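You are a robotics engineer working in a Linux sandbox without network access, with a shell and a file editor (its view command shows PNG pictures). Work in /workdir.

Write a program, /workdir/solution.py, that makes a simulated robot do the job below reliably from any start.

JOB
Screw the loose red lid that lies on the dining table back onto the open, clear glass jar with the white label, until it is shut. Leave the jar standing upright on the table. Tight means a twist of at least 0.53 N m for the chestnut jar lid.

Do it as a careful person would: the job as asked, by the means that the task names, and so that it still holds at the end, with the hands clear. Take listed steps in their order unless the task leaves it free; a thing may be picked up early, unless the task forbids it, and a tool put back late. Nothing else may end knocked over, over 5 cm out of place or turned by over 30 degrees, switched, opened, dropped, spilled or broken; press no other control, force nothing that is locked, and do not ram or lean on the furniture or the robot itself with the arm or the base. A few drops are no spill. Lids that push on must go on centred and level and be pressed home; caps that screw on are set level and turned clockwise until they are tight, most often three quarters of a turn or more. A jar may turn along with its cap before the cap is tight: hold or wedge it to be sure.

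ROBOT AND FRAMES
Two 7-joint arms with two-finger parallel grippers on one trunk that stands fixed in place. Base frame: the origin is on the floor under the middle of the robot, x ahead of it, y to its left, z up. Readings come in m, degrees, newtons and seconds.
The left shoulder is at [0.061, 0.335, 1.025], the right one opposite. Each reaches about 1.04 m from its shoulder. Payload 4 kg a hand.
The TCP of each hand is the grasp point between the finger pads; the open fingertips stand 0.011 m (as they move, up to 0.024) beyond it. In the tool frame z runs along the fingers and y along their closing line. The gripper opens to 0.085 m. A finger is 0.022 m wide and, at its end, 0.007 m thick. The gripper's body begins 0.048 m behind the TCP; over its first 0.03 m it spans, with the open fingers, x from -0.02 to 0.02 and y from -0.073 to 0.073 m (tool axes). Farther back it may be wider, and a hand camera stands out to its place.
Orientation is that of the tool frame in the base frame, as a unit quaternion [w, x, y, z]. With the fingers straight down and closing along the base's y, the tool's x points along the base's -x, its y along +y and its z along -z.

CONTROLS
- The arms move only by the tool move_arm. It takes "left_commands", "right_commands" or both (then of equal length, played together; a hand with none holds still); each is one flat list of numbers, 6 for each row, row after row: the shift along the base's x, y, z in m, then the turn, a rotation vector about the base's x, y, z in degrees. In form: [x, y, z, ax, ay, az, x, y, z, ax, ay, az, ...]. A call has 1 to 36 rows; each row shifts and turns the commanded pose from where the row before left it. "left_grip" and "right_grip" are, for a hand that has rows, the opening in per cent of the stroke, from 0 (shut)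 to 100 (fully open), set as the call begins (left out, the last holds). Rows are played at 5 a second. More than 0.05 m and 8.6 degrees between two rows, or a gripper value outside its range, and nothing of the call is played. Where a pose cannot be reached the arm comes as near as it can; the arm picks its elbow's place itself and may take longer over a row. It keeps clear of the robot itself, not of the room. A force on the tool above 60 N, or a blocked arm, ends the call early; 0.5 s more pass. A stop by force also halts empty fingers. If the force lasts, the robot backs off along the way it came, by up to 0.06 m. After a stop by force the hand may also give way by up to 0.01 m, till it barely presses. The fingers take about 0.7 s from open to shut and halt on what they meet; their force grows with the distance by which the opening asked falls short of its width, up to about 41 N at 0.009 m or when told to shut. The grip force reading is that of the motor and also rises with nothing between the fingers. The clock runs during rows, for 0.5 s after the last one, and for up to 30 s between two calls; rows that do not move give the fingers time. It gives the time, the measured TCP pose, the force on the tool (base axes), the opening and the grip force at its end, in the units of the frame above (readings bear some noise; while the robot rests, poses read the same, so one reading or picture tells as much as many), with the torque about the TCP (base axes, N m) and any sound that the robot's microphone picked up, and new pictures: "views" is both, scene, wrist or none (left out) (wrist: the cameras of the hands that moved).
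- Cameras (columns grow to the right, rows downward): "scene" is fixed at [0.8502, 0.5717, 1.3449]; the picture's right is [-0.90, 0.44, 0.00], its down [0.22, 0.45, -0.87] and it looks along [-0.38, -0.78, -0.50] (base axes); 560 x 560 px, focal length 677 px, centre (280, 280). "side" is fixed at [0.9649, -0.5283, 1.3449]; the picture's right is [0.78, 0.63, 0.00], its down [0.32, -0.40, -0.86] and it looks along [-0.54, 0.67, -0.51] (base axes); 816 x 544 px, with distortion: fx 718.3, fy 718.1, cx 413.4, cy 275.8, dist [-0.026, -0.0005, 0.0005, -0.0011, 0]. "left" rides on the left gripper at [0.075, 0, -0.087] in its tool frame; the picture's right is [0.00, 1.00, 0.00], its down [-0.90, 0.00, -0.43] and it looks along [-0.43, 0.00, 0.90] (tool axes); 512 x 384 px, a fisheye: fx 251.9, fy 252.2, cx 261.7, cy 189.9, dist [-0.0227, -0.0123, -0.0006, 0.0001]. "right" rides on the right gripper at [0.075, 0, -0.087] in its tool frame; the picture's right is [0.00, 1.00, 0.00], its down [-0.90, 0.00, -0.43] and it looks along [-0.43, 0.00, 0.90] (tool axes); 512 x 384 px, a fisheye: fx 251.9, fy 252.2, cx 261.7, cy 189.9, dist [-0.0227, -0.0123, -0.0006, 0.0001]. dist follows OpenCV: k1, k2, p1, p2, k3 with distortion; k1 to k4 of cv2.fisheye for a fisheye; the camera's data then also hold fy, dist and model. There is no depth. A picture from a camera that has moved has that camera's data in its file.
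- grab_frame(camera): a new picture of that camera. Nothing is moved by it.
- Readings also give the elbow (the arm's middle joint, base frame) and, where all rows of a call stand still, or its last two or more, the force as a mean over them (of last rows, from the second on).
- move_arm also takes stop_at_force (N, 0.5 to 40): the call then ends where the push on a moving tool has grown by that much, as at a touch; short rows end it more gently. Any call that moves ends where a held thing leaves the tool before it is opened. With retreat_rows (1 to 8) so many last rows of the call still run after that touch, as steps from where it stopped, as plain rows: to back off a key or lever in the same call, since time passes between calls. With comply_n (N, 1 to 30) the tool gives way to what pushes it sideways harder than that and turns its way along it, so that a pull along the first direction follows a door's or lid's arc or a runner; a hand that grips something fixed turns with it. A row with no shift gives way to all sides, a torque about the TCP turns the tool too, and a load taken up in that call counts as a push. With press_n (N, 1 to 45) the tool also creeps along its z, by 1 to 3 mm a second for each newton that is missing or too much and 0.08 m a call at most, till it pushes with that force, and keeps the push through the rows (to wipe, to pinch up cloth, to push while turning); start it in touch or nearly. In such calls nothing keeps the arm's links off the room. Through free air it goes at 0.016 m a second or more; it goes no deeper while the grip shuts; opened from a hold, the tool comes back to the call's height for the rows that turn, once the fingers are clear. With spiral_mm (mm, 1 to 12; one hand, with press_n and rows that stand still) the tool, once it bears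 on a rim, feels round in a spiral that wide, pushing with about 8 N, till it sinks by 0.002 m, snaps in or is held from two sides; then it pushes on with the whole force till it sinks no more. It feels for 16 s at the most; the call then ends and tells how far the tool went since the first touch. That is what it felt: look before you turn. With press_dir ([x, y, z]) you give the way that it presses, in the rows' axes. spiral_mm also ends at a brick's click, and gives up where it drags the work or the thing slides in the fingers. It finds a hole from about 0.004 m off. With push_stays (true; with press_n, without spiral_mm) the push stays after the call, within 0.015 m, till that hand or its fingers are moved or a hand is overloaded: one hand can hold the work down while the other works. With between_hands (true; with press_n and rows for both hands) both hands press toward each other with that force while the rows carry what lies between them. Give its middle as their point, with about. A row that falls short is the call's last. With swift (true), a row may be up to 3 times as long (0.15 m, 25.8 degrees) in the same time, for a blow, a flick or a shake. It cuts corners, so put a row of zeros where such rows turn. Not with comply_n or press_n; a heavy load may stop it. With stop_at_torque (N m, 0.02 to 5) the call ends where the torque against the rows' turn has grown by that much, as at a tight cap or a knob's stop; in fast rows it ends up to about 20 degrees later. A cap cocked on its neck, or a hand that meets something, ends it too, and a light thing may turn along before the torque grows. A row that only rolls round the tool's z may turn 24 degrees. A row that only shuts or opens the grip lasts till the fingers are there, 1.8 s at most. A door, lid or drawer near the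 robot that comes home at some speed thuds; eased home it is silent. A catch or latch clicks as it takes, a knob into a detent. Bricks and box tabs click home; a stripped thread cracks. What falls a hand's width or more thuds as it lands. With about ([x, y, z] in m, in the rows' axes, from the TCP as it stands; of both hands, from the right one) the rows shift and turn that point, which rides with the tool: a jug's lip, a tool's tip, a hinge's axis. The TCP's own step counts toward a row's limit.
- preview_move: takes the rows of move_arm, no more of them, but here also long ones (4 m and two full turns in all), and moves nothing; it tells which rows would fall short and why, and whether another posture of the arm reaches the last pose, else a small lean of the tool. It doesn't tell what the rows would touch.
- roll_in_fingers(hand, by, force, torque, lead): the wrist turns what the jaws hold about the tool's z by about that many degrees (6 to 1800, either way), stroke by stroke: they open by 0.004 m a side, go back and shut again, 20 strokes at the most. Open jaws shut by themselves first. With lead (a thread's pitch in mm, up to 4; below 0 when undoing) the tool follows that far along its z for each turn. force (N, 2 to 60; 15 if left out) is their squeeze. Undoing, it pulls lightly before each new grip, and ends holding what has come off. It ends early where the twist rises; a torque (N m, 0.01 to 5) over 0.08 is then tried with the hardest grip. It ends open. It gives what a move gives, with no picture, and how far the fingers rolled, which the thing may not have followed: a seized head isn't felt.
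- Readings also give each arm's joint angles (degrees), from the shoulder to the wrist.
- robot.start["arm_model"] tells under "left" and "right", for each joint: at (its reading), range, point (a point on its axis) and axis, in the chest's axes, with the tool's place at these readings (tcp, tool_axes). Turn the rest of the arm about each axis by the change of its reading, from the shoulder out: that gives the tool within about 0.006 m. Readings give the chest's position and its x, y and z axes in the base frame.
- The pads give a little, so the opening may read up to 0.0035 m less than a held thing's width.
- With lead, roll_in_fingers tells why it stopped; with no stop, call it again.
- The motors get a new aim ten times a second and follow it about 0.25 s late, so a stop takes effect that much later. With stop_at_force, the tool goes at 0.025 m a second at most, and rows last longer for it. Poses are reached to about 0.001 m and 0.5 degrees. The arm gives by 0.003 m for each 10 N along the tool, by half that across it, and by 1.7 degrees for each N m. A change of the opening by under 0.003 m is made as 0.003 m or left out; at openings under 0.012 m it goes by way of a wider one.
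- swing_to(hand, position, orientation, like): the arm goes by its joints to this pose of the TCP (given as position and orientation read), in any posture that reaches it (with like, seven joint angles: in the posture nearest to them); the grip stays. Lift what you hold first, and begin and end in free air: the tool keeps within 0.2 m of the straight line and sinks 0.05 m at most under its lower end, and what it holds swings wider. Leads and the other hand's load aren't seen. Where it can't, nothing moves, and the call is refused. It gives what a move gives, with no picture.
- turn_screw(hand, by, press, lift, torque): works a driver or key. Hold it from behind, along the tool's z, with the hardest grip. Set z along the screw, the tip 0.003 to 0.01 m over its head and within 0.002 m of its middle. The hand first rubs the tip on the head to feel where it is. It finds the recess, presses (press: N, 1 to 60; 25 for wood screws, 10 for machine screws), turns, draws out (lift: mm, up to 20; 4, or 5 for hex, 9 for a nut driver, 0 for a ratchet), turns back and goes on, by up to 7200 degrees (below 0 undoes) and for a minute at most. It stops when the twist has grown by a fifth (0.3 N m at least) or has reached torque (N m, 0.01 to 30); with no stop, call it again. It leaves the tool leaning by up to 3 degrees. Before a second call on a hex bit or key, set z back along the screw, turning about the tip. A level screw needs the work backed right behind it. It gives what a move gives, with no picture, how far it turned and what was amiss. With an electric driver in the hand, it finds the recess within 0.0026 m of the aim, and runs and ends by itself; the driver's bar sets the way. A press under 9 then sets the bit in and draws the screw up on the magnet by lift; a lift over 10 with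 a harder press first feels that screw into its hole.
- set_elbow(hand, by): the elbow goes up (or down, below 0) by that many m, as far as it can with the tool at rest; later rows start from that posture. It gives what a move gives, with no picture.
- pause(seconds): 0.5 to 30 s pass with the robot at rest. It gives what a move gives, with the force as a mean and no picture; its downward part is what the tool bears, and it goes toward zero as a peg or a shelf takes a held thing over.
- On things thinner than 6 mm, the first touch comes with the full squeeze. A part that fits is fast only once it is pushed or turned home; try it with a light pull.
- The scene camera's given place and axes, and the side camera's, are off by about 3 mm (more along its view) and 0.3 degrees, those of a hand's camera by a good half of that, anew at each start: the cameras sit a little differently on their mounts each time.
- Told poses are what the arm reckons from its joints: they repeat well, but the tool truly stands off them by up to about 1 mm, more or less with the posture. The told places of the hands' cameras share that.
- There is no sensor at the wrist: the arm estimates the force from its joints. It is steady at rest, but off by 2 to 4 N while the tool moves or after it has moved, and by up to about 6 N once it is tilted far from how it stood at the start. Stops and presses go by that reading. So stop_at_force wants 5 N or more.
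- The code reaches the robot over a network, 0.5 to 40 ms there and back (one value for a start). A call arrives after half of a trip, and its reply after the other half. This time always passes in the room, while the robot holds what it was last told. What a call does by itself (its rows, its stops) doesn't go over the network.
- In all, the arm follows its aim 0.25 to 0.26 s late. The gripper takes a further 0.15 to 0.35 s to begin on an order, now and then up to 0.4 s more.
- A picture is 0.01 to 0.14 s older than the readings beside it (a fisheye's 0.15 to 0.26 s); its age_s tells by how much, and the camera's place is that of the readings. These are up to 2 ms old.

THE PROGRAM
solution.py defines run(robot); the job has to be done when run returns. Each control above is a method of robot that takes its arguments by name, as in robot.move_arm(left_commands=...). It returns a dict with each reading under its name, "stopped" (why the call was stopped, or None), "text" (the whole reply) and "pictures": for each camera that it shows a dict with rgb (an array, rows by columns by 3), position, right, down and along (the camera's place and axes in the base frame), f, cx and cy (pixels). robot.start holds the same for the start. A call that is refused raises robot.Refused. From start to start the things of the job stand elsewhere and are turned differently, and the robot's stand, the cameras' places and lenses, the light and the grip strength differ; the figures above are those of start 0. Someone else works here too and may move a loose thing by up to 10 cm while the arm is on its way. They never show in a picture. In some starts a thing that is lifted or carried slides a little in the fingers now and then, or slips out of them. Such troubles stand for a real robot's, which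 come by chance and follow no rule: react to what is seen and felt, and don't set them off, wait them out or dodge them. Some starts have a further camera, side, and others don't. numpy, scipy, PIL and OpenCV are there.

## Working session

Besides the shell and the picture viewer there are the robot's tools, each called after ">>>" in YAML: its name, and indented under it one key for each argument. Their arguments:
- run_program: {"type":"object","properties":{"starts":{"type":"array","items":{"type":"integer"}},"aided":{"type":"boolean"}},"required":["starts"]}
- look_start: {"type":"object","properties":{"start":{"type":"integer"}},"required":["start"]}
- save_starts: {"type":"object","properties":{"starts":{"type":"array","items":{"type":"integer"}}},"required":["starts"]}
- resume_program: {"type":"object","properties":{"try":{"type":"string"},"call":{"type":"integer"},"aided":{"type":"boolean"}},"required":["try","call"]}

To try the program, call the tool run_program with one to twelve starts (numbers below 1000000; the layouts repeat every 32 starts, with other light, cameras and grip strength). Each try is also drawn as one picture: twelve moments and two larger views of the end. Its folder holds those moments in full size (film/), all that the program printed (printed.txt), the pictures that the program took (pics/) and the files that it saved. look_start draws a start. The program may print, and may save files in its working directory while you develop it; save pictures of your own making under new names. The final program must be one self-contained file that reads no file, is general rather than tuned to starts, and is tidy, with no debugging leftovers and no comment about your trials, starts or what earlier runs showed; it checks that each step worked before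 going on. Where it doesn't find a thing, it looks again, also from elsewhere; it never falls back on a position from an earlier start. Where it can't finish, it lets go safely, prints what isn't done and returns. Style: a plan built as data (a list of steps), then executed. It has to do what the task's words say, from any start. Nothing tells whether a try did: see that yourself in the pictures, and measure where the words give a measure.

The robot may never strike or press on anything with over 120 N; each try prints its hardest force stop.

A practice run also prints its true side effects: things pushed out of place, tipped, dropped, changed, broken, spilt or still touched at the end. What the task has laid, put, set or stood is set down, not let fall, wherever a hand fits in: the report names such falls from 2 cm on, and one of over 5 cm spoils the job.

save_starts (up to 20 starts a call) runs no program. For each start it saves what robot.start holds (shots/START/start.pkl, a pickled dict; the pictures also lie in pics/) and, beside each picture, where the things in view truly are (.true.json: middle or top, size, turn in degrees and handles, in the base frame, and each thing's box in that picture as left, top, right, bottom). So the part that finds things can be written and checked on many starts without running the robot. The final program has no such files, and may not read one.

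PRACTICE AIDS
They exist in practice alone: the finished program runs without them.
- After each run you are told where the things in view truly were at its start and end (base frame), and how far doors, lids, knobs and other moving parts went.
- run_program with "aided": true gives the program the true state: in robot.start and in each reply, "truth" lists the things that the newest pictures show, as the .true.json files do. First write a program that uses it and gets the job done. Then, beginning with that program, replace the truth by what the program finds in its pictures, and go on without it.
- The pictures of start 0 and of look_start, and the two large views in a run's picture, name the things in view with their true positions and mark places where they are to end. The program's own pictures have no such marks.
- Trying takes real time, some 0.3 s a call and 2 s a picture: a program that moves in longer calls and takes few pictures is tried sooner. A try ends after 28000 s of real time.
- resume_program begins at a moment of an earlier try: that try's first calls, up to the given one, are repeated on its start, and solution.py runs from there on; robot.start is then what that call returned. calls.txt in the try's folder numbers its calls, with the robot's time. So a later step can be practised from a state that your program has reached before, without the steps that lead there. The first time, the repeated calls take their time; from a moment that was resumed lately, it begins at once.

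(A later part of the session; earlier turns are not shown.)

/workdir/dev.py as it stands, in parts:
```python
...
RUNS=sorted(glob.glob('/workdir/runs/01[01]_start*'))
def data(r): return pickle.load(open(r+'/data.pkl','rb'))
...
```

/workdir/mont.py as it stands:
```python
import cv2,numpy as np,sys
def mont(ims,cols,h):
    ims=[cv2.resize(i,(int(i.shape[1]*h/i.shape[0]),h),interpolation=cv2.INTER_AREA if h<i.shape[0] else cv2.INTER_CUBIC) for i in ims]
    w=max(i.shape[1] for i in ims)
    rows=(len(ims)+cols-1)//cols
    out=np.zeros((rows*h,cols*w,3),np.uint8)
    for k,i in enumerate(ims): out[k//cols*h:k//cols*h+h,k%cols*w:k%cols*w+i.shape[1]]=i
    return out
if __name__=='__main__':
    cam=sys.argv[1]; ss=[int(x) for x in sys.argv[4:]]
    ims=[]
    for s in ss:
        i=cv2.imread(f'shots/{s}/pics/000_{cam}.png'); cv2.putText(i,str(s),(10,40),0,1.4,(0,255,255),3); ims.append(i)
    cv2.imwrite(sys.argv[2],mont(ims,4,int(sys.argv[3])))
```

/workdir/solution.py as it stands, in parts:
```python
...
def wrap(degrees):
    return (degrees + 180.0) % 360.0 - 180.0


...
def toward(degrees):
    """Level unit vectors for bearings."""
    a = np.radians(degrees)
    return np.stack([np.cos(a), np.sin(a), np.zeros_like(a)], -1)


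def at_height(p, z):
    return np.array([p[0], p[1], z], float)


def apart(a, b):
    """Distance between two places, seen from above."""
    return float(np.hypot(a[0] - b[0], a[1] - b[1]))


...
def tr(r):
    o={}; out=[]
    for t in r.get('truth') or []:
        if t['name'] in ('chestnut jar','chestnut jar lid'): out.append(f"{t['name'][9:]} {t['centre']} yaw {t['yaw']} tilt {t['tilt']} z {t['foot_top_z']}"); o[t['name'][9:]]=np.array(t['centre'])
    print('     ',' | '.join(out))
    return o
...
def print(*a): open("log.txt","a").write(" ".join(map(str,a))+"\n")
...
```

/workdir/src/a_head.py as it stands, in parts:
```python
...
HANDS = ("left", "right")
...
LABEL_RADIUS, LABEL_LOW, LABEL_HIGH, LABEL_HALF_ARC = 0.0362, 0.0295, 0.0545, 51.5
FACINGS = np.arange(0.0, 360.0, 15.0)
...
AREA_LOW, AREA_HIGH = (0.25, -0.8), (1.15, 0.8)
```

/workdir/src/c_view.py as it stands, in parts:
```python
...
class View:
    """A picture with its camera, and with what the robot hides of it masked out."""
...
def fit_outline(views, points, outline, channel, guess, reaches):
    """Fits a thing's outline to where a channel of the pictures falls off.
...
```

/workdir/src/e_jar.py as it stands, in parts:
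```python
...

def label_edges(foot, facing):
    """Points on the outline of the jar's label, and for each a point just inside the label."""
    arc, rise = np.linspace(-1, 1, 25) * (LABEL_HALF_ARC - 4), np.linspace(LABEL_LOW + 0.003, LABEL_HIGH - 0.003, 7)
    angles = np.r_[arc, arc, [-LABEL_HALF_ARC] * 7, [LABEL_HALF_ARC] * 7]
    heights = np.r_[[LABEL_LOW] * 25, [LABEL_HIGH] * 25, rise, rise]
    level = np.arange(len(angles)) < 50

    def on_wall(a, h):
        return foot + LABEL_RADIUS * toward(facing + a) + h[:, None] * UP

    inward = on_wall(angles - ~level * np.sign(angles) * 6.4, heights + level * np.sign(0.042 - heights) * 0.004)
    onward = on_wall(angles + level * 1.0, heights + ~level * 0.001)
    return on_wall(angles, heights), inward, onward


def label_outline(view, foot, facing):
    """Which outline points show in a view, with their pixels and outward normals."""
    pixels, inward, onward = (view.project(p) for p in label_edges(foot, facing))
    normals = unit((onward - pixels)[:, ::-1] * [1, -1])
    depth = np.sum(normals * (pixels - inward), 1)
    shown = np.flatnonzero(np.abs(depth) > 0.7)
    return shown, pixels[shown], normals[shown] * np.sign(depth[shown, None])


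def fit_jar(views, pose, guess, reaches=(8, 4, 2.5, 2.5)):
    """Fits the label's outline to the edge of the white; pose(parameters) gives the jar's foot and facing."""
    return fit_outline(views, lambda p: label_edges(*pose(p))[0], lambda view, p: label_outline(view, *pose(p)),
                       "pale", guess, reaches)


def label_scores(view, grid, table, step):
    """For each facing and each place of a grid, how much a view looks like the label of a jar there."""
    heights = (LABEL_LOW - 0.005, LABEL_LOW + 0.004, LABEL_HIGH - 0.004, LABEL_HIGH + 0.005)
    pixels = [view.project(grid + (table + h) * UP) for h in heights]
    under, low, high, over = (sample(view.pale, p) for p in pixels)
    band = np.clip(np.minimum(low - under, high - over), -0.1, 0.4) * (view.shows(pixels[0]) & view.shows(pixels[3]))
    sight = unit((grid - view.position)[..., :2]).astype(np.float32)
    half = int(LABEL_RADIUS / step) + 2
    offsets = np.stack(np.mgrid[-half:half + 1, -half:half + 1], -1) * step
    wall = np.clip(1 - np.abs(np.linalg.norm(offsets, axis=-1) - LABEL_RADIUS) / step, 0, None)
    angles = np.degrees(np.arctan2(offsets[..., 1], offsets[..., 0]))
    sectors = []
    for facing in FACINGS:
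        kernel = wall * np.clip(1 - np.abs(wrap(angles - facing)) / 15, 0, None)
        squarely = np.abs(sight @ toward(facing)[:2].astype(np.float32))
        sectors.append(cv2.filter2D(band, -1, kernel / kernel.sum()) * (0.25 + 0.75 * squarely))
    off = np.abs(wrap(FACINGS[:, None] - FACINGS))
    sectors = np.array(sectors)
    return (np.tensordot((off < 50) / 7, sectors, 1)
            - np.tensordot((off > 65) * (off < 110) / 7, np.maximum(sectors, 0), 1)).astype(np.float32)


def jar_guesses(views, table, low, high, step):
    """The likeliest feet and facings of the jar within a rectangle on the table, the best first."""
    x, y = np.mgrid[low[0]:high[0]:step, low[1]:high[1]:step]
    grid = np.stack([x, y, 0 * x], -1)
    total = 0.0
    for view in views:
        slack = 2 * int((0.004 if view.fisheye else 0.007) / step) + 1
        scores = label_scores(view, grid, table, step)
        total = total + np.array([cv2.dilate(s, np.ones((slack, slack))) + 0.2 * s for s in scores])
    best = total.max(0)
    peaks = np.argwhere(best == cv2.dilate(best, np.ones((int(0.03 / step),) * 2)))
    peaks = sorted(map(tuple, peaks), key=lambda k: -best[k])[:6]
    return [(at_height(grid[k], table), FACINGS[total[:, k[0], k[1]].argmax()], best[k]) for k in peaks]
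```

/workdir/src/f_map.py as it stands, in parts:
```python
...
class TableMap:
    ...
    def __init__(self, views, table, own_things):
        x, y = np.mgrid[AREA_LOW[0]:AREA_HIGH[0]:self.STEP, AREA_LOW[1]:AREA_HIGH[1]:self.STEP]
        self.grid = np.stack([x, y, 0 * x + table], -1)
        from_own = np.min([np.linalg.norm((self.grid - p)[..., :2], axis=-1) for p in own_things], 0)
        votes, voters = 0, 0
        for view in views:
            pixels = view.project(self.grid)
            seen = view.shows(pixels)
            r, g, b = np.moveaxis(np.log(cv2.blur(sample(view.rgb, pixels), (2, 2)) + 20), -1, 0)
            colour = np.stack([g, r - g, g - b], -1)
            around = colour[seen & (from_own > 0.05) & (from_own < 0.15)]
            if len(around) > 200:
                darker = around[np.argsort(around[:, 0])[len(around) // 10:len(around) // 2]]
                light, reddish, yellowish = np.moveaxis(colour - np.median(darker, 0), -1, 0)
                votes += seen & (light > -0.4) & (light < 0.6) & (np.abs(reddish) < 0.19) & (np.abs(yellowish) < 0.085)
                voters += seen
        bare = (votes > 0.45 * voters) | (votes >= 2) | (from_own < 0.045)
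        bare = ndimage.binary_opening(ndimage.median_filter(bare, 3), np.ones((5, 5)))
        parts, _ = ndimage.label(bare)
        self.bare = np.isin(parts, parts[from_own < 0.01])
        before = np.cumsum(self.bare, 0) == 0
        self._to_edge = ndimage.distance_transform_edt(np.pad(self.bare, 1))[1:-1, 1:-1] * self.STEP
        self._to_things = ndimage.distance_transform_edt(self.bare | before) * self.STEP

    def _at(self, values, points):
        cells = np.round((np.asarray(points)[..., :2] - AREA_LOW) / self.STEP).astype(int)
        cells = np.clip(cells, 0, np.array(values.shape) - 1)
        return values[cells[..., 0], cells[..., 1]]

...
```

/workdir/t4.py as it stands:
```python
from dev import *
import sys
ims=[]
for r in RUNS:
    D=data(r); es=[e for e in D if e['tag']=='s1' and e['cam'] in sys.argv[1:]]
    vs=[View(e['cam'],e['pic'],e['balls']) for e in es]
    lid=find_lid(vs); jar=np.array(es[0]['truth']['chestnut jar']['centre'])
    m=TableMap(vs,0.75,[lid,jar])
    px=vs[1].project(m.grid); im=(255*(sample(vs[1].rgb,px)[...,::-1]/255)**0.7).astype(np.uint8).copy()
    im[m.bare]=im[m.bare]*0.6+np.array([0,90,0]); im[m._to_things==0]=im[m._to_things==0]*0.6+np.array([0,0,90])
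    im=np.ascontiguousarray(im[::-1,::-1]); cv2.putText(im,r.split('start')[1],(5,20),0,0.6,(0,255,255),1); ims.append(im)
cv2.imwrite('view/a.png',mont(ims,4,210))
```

View /workdir/view/a.png

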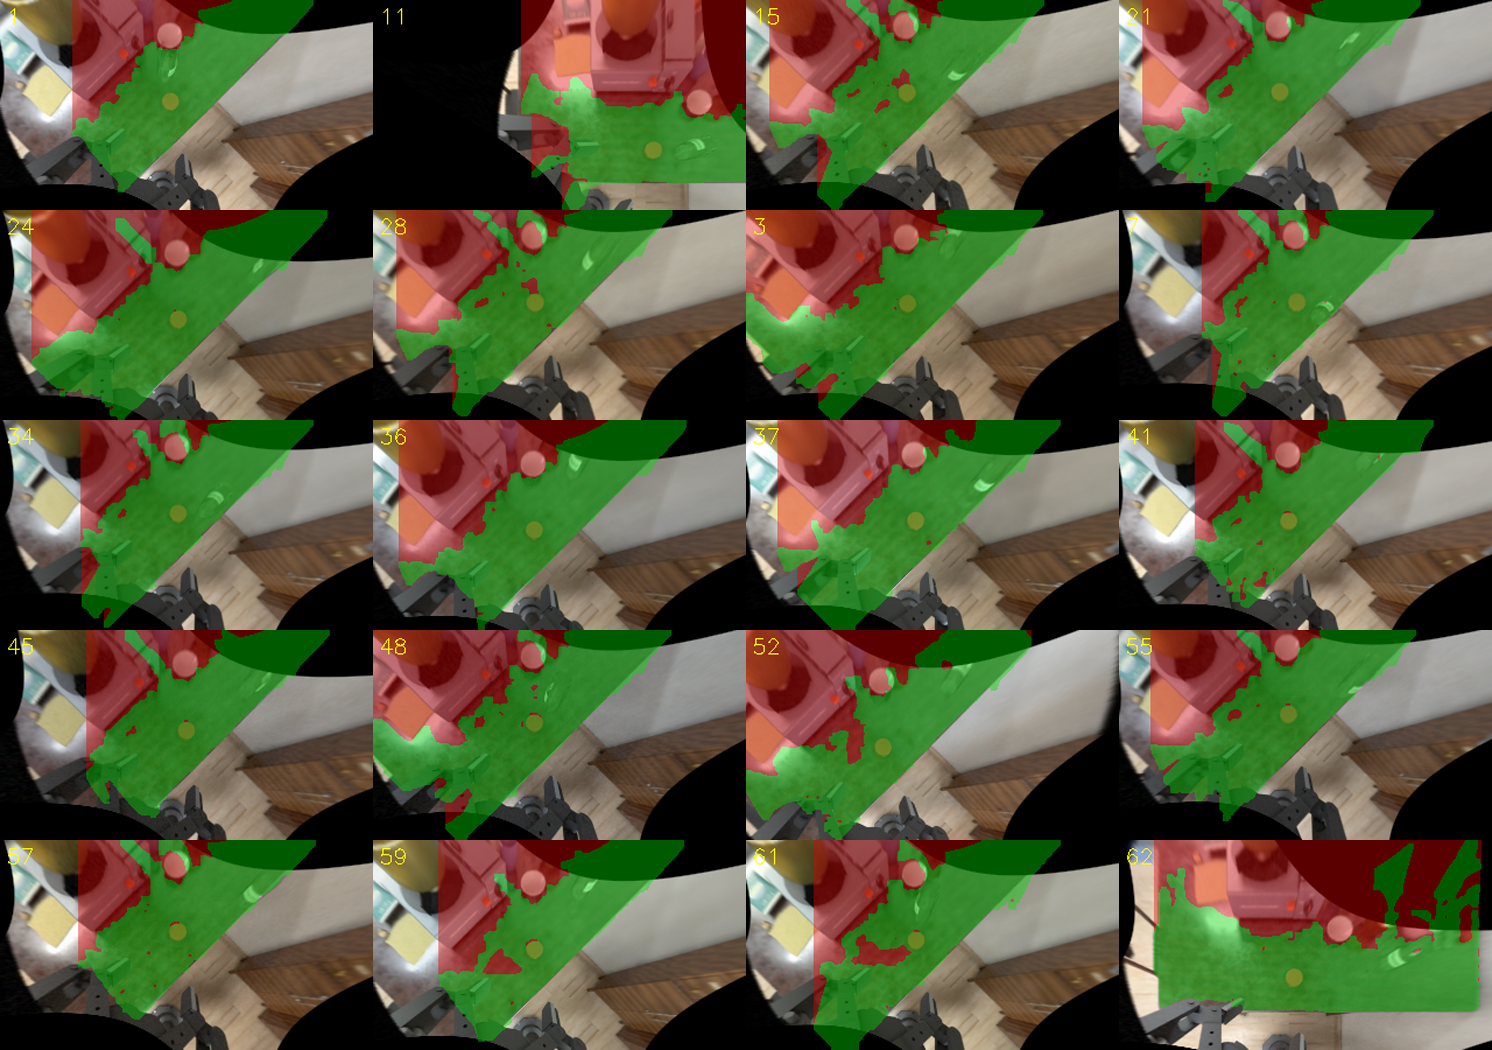

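```bash
cd /workdir && python3 - <<'E'
s=open('src/f_map.py').read()
a=s.index("        bare = (votes > 0.45"); b=s.index("        self._to_edge =")
s=s[:a]+'''        own = from_own < 0.045
        sure = self._joined(own | (votes > 0.6 * voters), own)
        outline = np.zeros(own.shape, np.uint8)
        cv2.fillConvexPoly(outline, cv2.convexHull(cv2.findNonZero(sure.astype(np.uint8))), 1)
        self.bare = self._joined(own | (votes > 0) & (outline > 0), own)
        before = np.cumsum(outline, 0) == 0
'''+s[b:]
s=s.replace('''    def _at(self''','''    @staticmethod
    def _joined(cells, seeds):
        """The broad stretches of cells that hang together with the seeds, without specks."""
        parts, _ = ndimage.label(ndimage.binary_opening(ndimage.median_filter(cells, 5), np.ones((7, 7))))
        return np.isin(parts, parts[seeds]) & (parts > 0)

    def _at(self''')
s=s.replace("self.bare | before)","self.bare | before)")
open('src/f_map.py','w').write(s)
s=open('t4.py').read()
s=s.replace("    lid=find_lid","    vs+=[View(e['cam'],e['pic'],e['balls']) for e in D if e['tag']=='start' and e['cam'] in HANDS]\n    lid=find_lid")
open('t4.py','w').write(s)
E
python3 t4.py left right scene
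```

```text
(no output)
```

View /workdir/view/a.png

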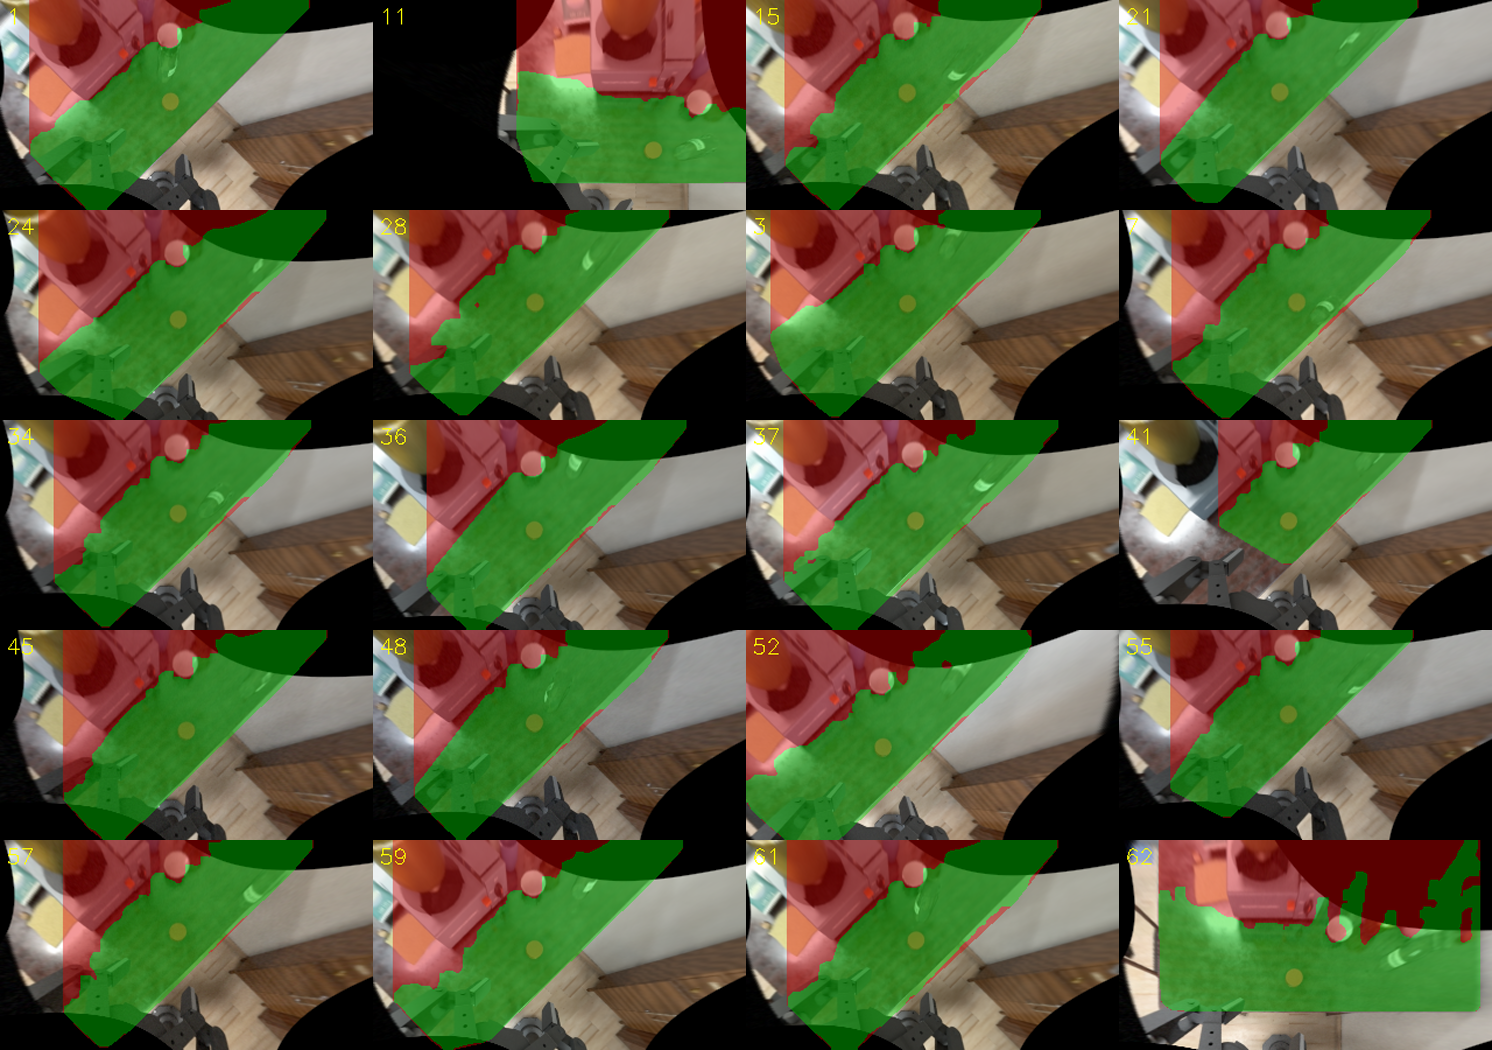

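```bash
cd /workdir && python3 - <<'E'
s=open('src/f_map.py').read()
a=s.index("        sure = self._joined"); b=s.index("        self._to_edge =")
s=s[:a]+'''        agreed = self._joined(own | (votes > 0.55 * voters), own).astype(np.uint8)
        spanned = cv2.morphologyEx(agreed, cv2.MORPH_CLOSE, cv2.getStructuringElement(cv2.MORPH_ELLIPSE, (25, 25)))
        self.bare = self._joined(own | (votes > 0) & (spanned > 0), own)
        before = np.cumsum(self.bare, 0) == 0
'''+s[b:]
open('src/f_map.py','w').write(s)
E
python3 t4.py left right scene
```

```text
(no output)
```

View /workdir/view/a.png

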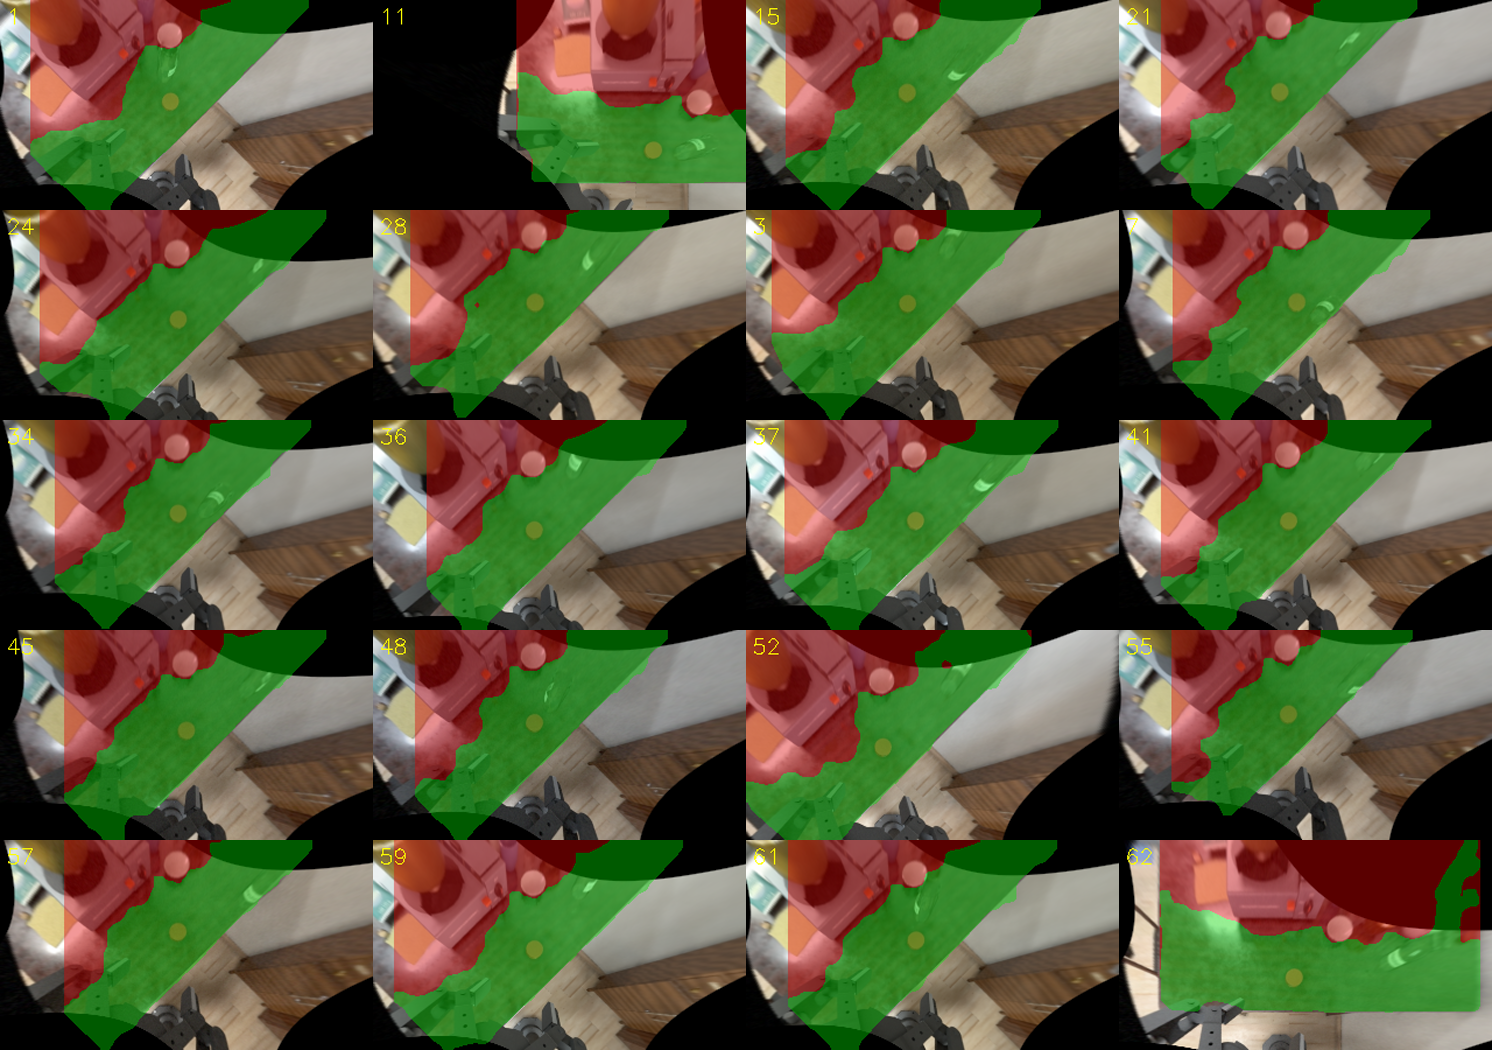

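```bash
cd /workdir
python3 - <<'E'
s=open('/workdir/src/e_jar.py').read()
a=s.index('def fit_jar'); b=s.index('def label_scores')
s=s[:a]+'''def fit_jar(views, jar, reaches=(8, 4, 2.5, 2.5)):
    """Fits the label's outline to the edge of the white. Returns the jar and the share that fits."""
    def moved(p):
        return Jar(jar.foot + [p[0], p[1], 0.0], wrap(jar.facing + np.degrees(p[2] / LABEL_RADIUS)))

    change, hits, share = fit_outline(views, lambda p: label_edges(moved(p))[0],
                                      lambda view, p: label_outline(view, moved(p)), "pale", np.zeros(3), reaches)
    return moved(change), share


'''+s[b:]
s=s.replace('''def label_edges(foot, facing):''','''@dataclass
class Jar:
    """Where the jar stands, and the bearing that its label faces."""
    foot: np.ndarray
    facing: float


def label_edges(jar):''').replace("return foot + LABEL_RADIUS * toward(facing + a)","return jar.foot + LABEL_RADIUS * toward(jar.facing + a)")
s=s.replace("def label_outline(view, foot, facing):","def label_outline(view, jar):").replace("label_edges(foot, facing))","label_edges(jar))")
a=s.index('def jar_guesses')
s=s[:a]+'''def find_jar(views, table, low=AREA_LOW, high=AREA_HIGH, step=0.003):
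    """The open jar within a rectangle on the table, or None."""
    x, y = np.mgrid[low[0]:high[0]:step, low[1]:high[1]:step]
    grid = np.stack([x, y, 0 * x], -1)
    total = 0.0
    for view in views:
        slack = np.ones((2 * int((0.004 if view.fisheye else 0.007) / step) + 1,) * 2)
        total = total + np.array([cv2.dilate(s, slack) + 0.2 * s for s in label_scores(view, grid, table, step)])
    best = total.max(0)
    peaks = np.argwhere(best == cv2.dilate(best, np.ones((int(0.03 / step),) * 2)))
    found = []
    for i, j in sorted(peaks, key=lambda k: -best[k[0], k[1]])[:5]:
        guess = Jar(at_height(grid[i, j], table), FACINGS[total[:, i, j].argmax()])
        fits = [fit_jar([view], guess) for view in views]
        support = sum(max(share - 0.6, 0.0) for jar, share in fits
                      if apart(jar.foot, guess.foot) < 0.015 and abs(wrap(jar.facing - guess.facing)) < 25)
        found.append((support, best[i, j], guess))
    support, score, guess = max(found, key=lambda f: f[0] + f[1])
    DEBUG.append([(round(float(f[0]),2),round(float(f[1]),2)) for f in found])
    return fit_jar(views, guess)[0] if support > 0.2 and support + score > 0.5 else None


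'''
open('/workdir/src/e_jar.py','w').write(s)
E
cat > t5.py <<'E'
from dev import *
import dev,sys,time
dev.DEBUG=[]
def rep(name,vs,t,**kw):
    j=find_jar(vs,0.75,**kw)
    print(name,dev.DEBUG[-1],'NONE' if j is None else 'err %.1f %.0f'%(1e3*apart(j.foot,t['centre']),wrap(j.facing-t['yaw']-180)))
for r in RUNS:
    D=data(r)
    for tag in ('s1','c1'):
        es=[e for e in D if e['tag']==tag and e['cam']!='side']
        rep(r.split('start')[1]+tag,[View(e['cam'],e['pic'],e['balls']) for e in es],es[0]['truth']['chestnut jar'])
E
python3 t5.py
```

```text
1s1 [(1.03, 0.67), (0.03, 0.28), (0.0, 0.27), (0.1, 0.27), (0.0, 0.21)] err 2.7 1
1c1 [(1.08, 0.64), (0.0, 0.26), (0.0, 0.18), (0.0, 0.18), (0.12, 0.18)] err 3.8 0
11s1 [(1.08, 0.74), (0.14, 0.34), (0.1, 0.32), (0.07, 0.21), (0.0, 0.2)] err 2.1 -2
11c1 [(1.06, 0.63), (0.08, 0.3), (0.22, 0.29), (0.0, 0.26), (0.0, 0.24)] err 1.7 0
15s1 [(0.68, 0.95), (0.0, 0.45), (0.22, 0.29), (0.2, 0.28), (0.0, 0.2)] err 2.9 -4
15c1 [(0.78, 0.92), (0.08, 0.44), (0.2, 0.29), (0.2, 0.28), (0.0, 0.24)] err 2.2 0
21s1 [(0.76, 0.58), (0.07, 0.4), (0.0, 0.22), (0.0, 0.21), (0.0, 0.17)] err 3.6 8
21c1 [(0.78, 0.58), (0.02, 0.37), (0.02, 0.32), (0.0, 0.26), (0.0, 0.25)] err 5.5 1
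24s1 [(0.9, 0.34), (0.11, 0.24), (0.13, 0.22), (0.17, 0.22), (0.0, 0.21)] err 2.0 0
24c1 [(0.86, 0.36), (0.0, 0.25), (0.0, 0.25), (0.0, 0.24), (0.0, 0.19)] err 5.3 5
28s1 [(0.55, 0.43), (0.06, 0.23), (0.0, 0.23), (0.07, 0.2), (0.0, 0.18)] err 4.6 2
28c1 [(0.57, 0.4), (0.04, 0.27), (0.0, 0.2), (0.0, 0.2), (0.28, 0.2)] err 2.7 1
3s1 [(1.07, 0.55), (0.0, 0.35), (0.0, 0.31), (0.0, 0.3), (0.14, 0.26)] err 4.0 -1
3c1 [(0.99, 0.55), (0.0, 0.37), (0.0, 0.35), (0.0, 0.34), (0.02, 0.31)] err 4.2 0
7s1 [(0.97, 0.7), (0.07, 0.33), (0.0, 0.32), (0.0, 0.22), (0.0, 0.21)] err 3.0 -1
7c1 [(0.85, 0.84), (0.0, 0.41), (0.0, 0.33), (0.07, 0.3), (0.0, 0.25)] err 3.1 -1
34s1 [(1.2, 0.82), (0.07, 0.43), (0.0, 0.2), (0.0, 0.19), (0.0, 0.19)] err 3.6 3
34c1 [(1.1, 0.94), (0.0, 0.44), (0.0, 0.24), (0.0, 0.22), (0.03, 0.21)] err 3.4 4
36s1 [(0.88, 0.43), (0.17, 0.32), (0.0, 0.28), (0.11, 0.24), (0.06, 0.21)] err 3.4 -1
36c1 [(0.96, 0.44), (0.08, 0.33), (0.03, 0.28), (0.06, 0.24), (0.0, 0.21)] err 3.1 -1
37s1 [(1.06, 0.96), (0.07, 0.48), (0.0, 0.45), (0.0, 0.31), (0.0, 0.25)] err 1.5 -3
37c1 [(0.94, 0.9), (0.08, 0.44), (0.07, 0.38), (0.0, 0.31), (0.0, 0.28)] err 3.5 -3
41s1 [(0.59, 0.39), (0.03, 0.2), (0.0, 0.2), (0.0, 0.18), (0.0, 0.18)] err 11.2 -11
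41c1 [(0.66, 0.38), (0.03, 0.33), (0.0, 0.32), (0.0, 0.17), (0.06, 0.16)] err 2.1 -3
45s1 [(0.69, 0.55), (0.0, 0.26), (0.0, 0.19), (0.0, 0.18), (0.0, 0.18)] err 3.3 2
45c1 [(0.67, 0.53), (0.0, 0.25), (0.0, 0.24), (0.16, 0.23), (0.0, 0.22)] err 4.4 4
48s1 [(0.68, 0.6), (0.17, 0.29), (0.0, 0.25), (0.0, 0.23), (0.0, 0.22)] err 6.7 -9
48c1 [(0.95, 0.7), (0.0, 0.29), (0.0, 0.28), (0.0, 0.28), (0.0, 0.26)] err 2.2 -1
52s1 [(1.16, 0.47), (0.2, 0.33), (0.1, 0.29), (0.0, 0.26), (0.0, 0.22)] err 1.1 -0
52c1 [(1.14, 0.42), (0.0, 0.35), (0.0, 0.33), (0.0, 0.27), (0.0, 0.26)] err 1.5 2
55s1 [(0.47, 0.57), (0.06, 0.33), (0.0, 0.23), (0.0, 0.21), (0.0, 0.21)] err 3.0 -3
55c1 [(0.49, 0.56), (0.0, 0.33), (0.0, 0.26), (0.0, 0.25), (0.0, 0.22)] err 3.5 -4
57s1 [(1.08, 0.75), (0.0, 0.36), (0.0, 0.21), (0.0, 0.2), (0.05, 0.15)] err 2.1 2
57c1 [(0.64, 0.71), (0.05, 0.32), (0.16, 0.28), (0.02, 0.21), (0.0, 0.19)] err 4.9 -0
59s1 [(0.92, 0.85), (0.0, 0.39), (0.0, 0.37), (0.0, 0.31), (0.0, 0.26)] err 6.1 -12
59c1 [(0.9, 0.78), (0.0, 0.41), (0.0, 0.34), (0.0, 0.32), (0.0, 0.28)] err 3.8 -5
61s1 [(0.65, 0.31), (0.0, 0.21), (0.0, 0.2), (0.0, 0.19), (0.0, 0.18)] err 2.5 1
61c1 [(0.79, 0.39), (0.0, 0.26), (0.0, 0.24), (0.0, 0.23), (0.0, 0.23)] err 3.8 2
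62s1 [(1.02, 0.79), (0.07, 0.41), (0.13, 0.37), (0.06, 0.25), (0.0, 0.24)] err 0.9 -1
62c1 [(0.94, 0.6), (0.21, 0.34), (0.0, 0.27), (0.0, 0.26), (0.0, 0.26)] err 4.5 7
```

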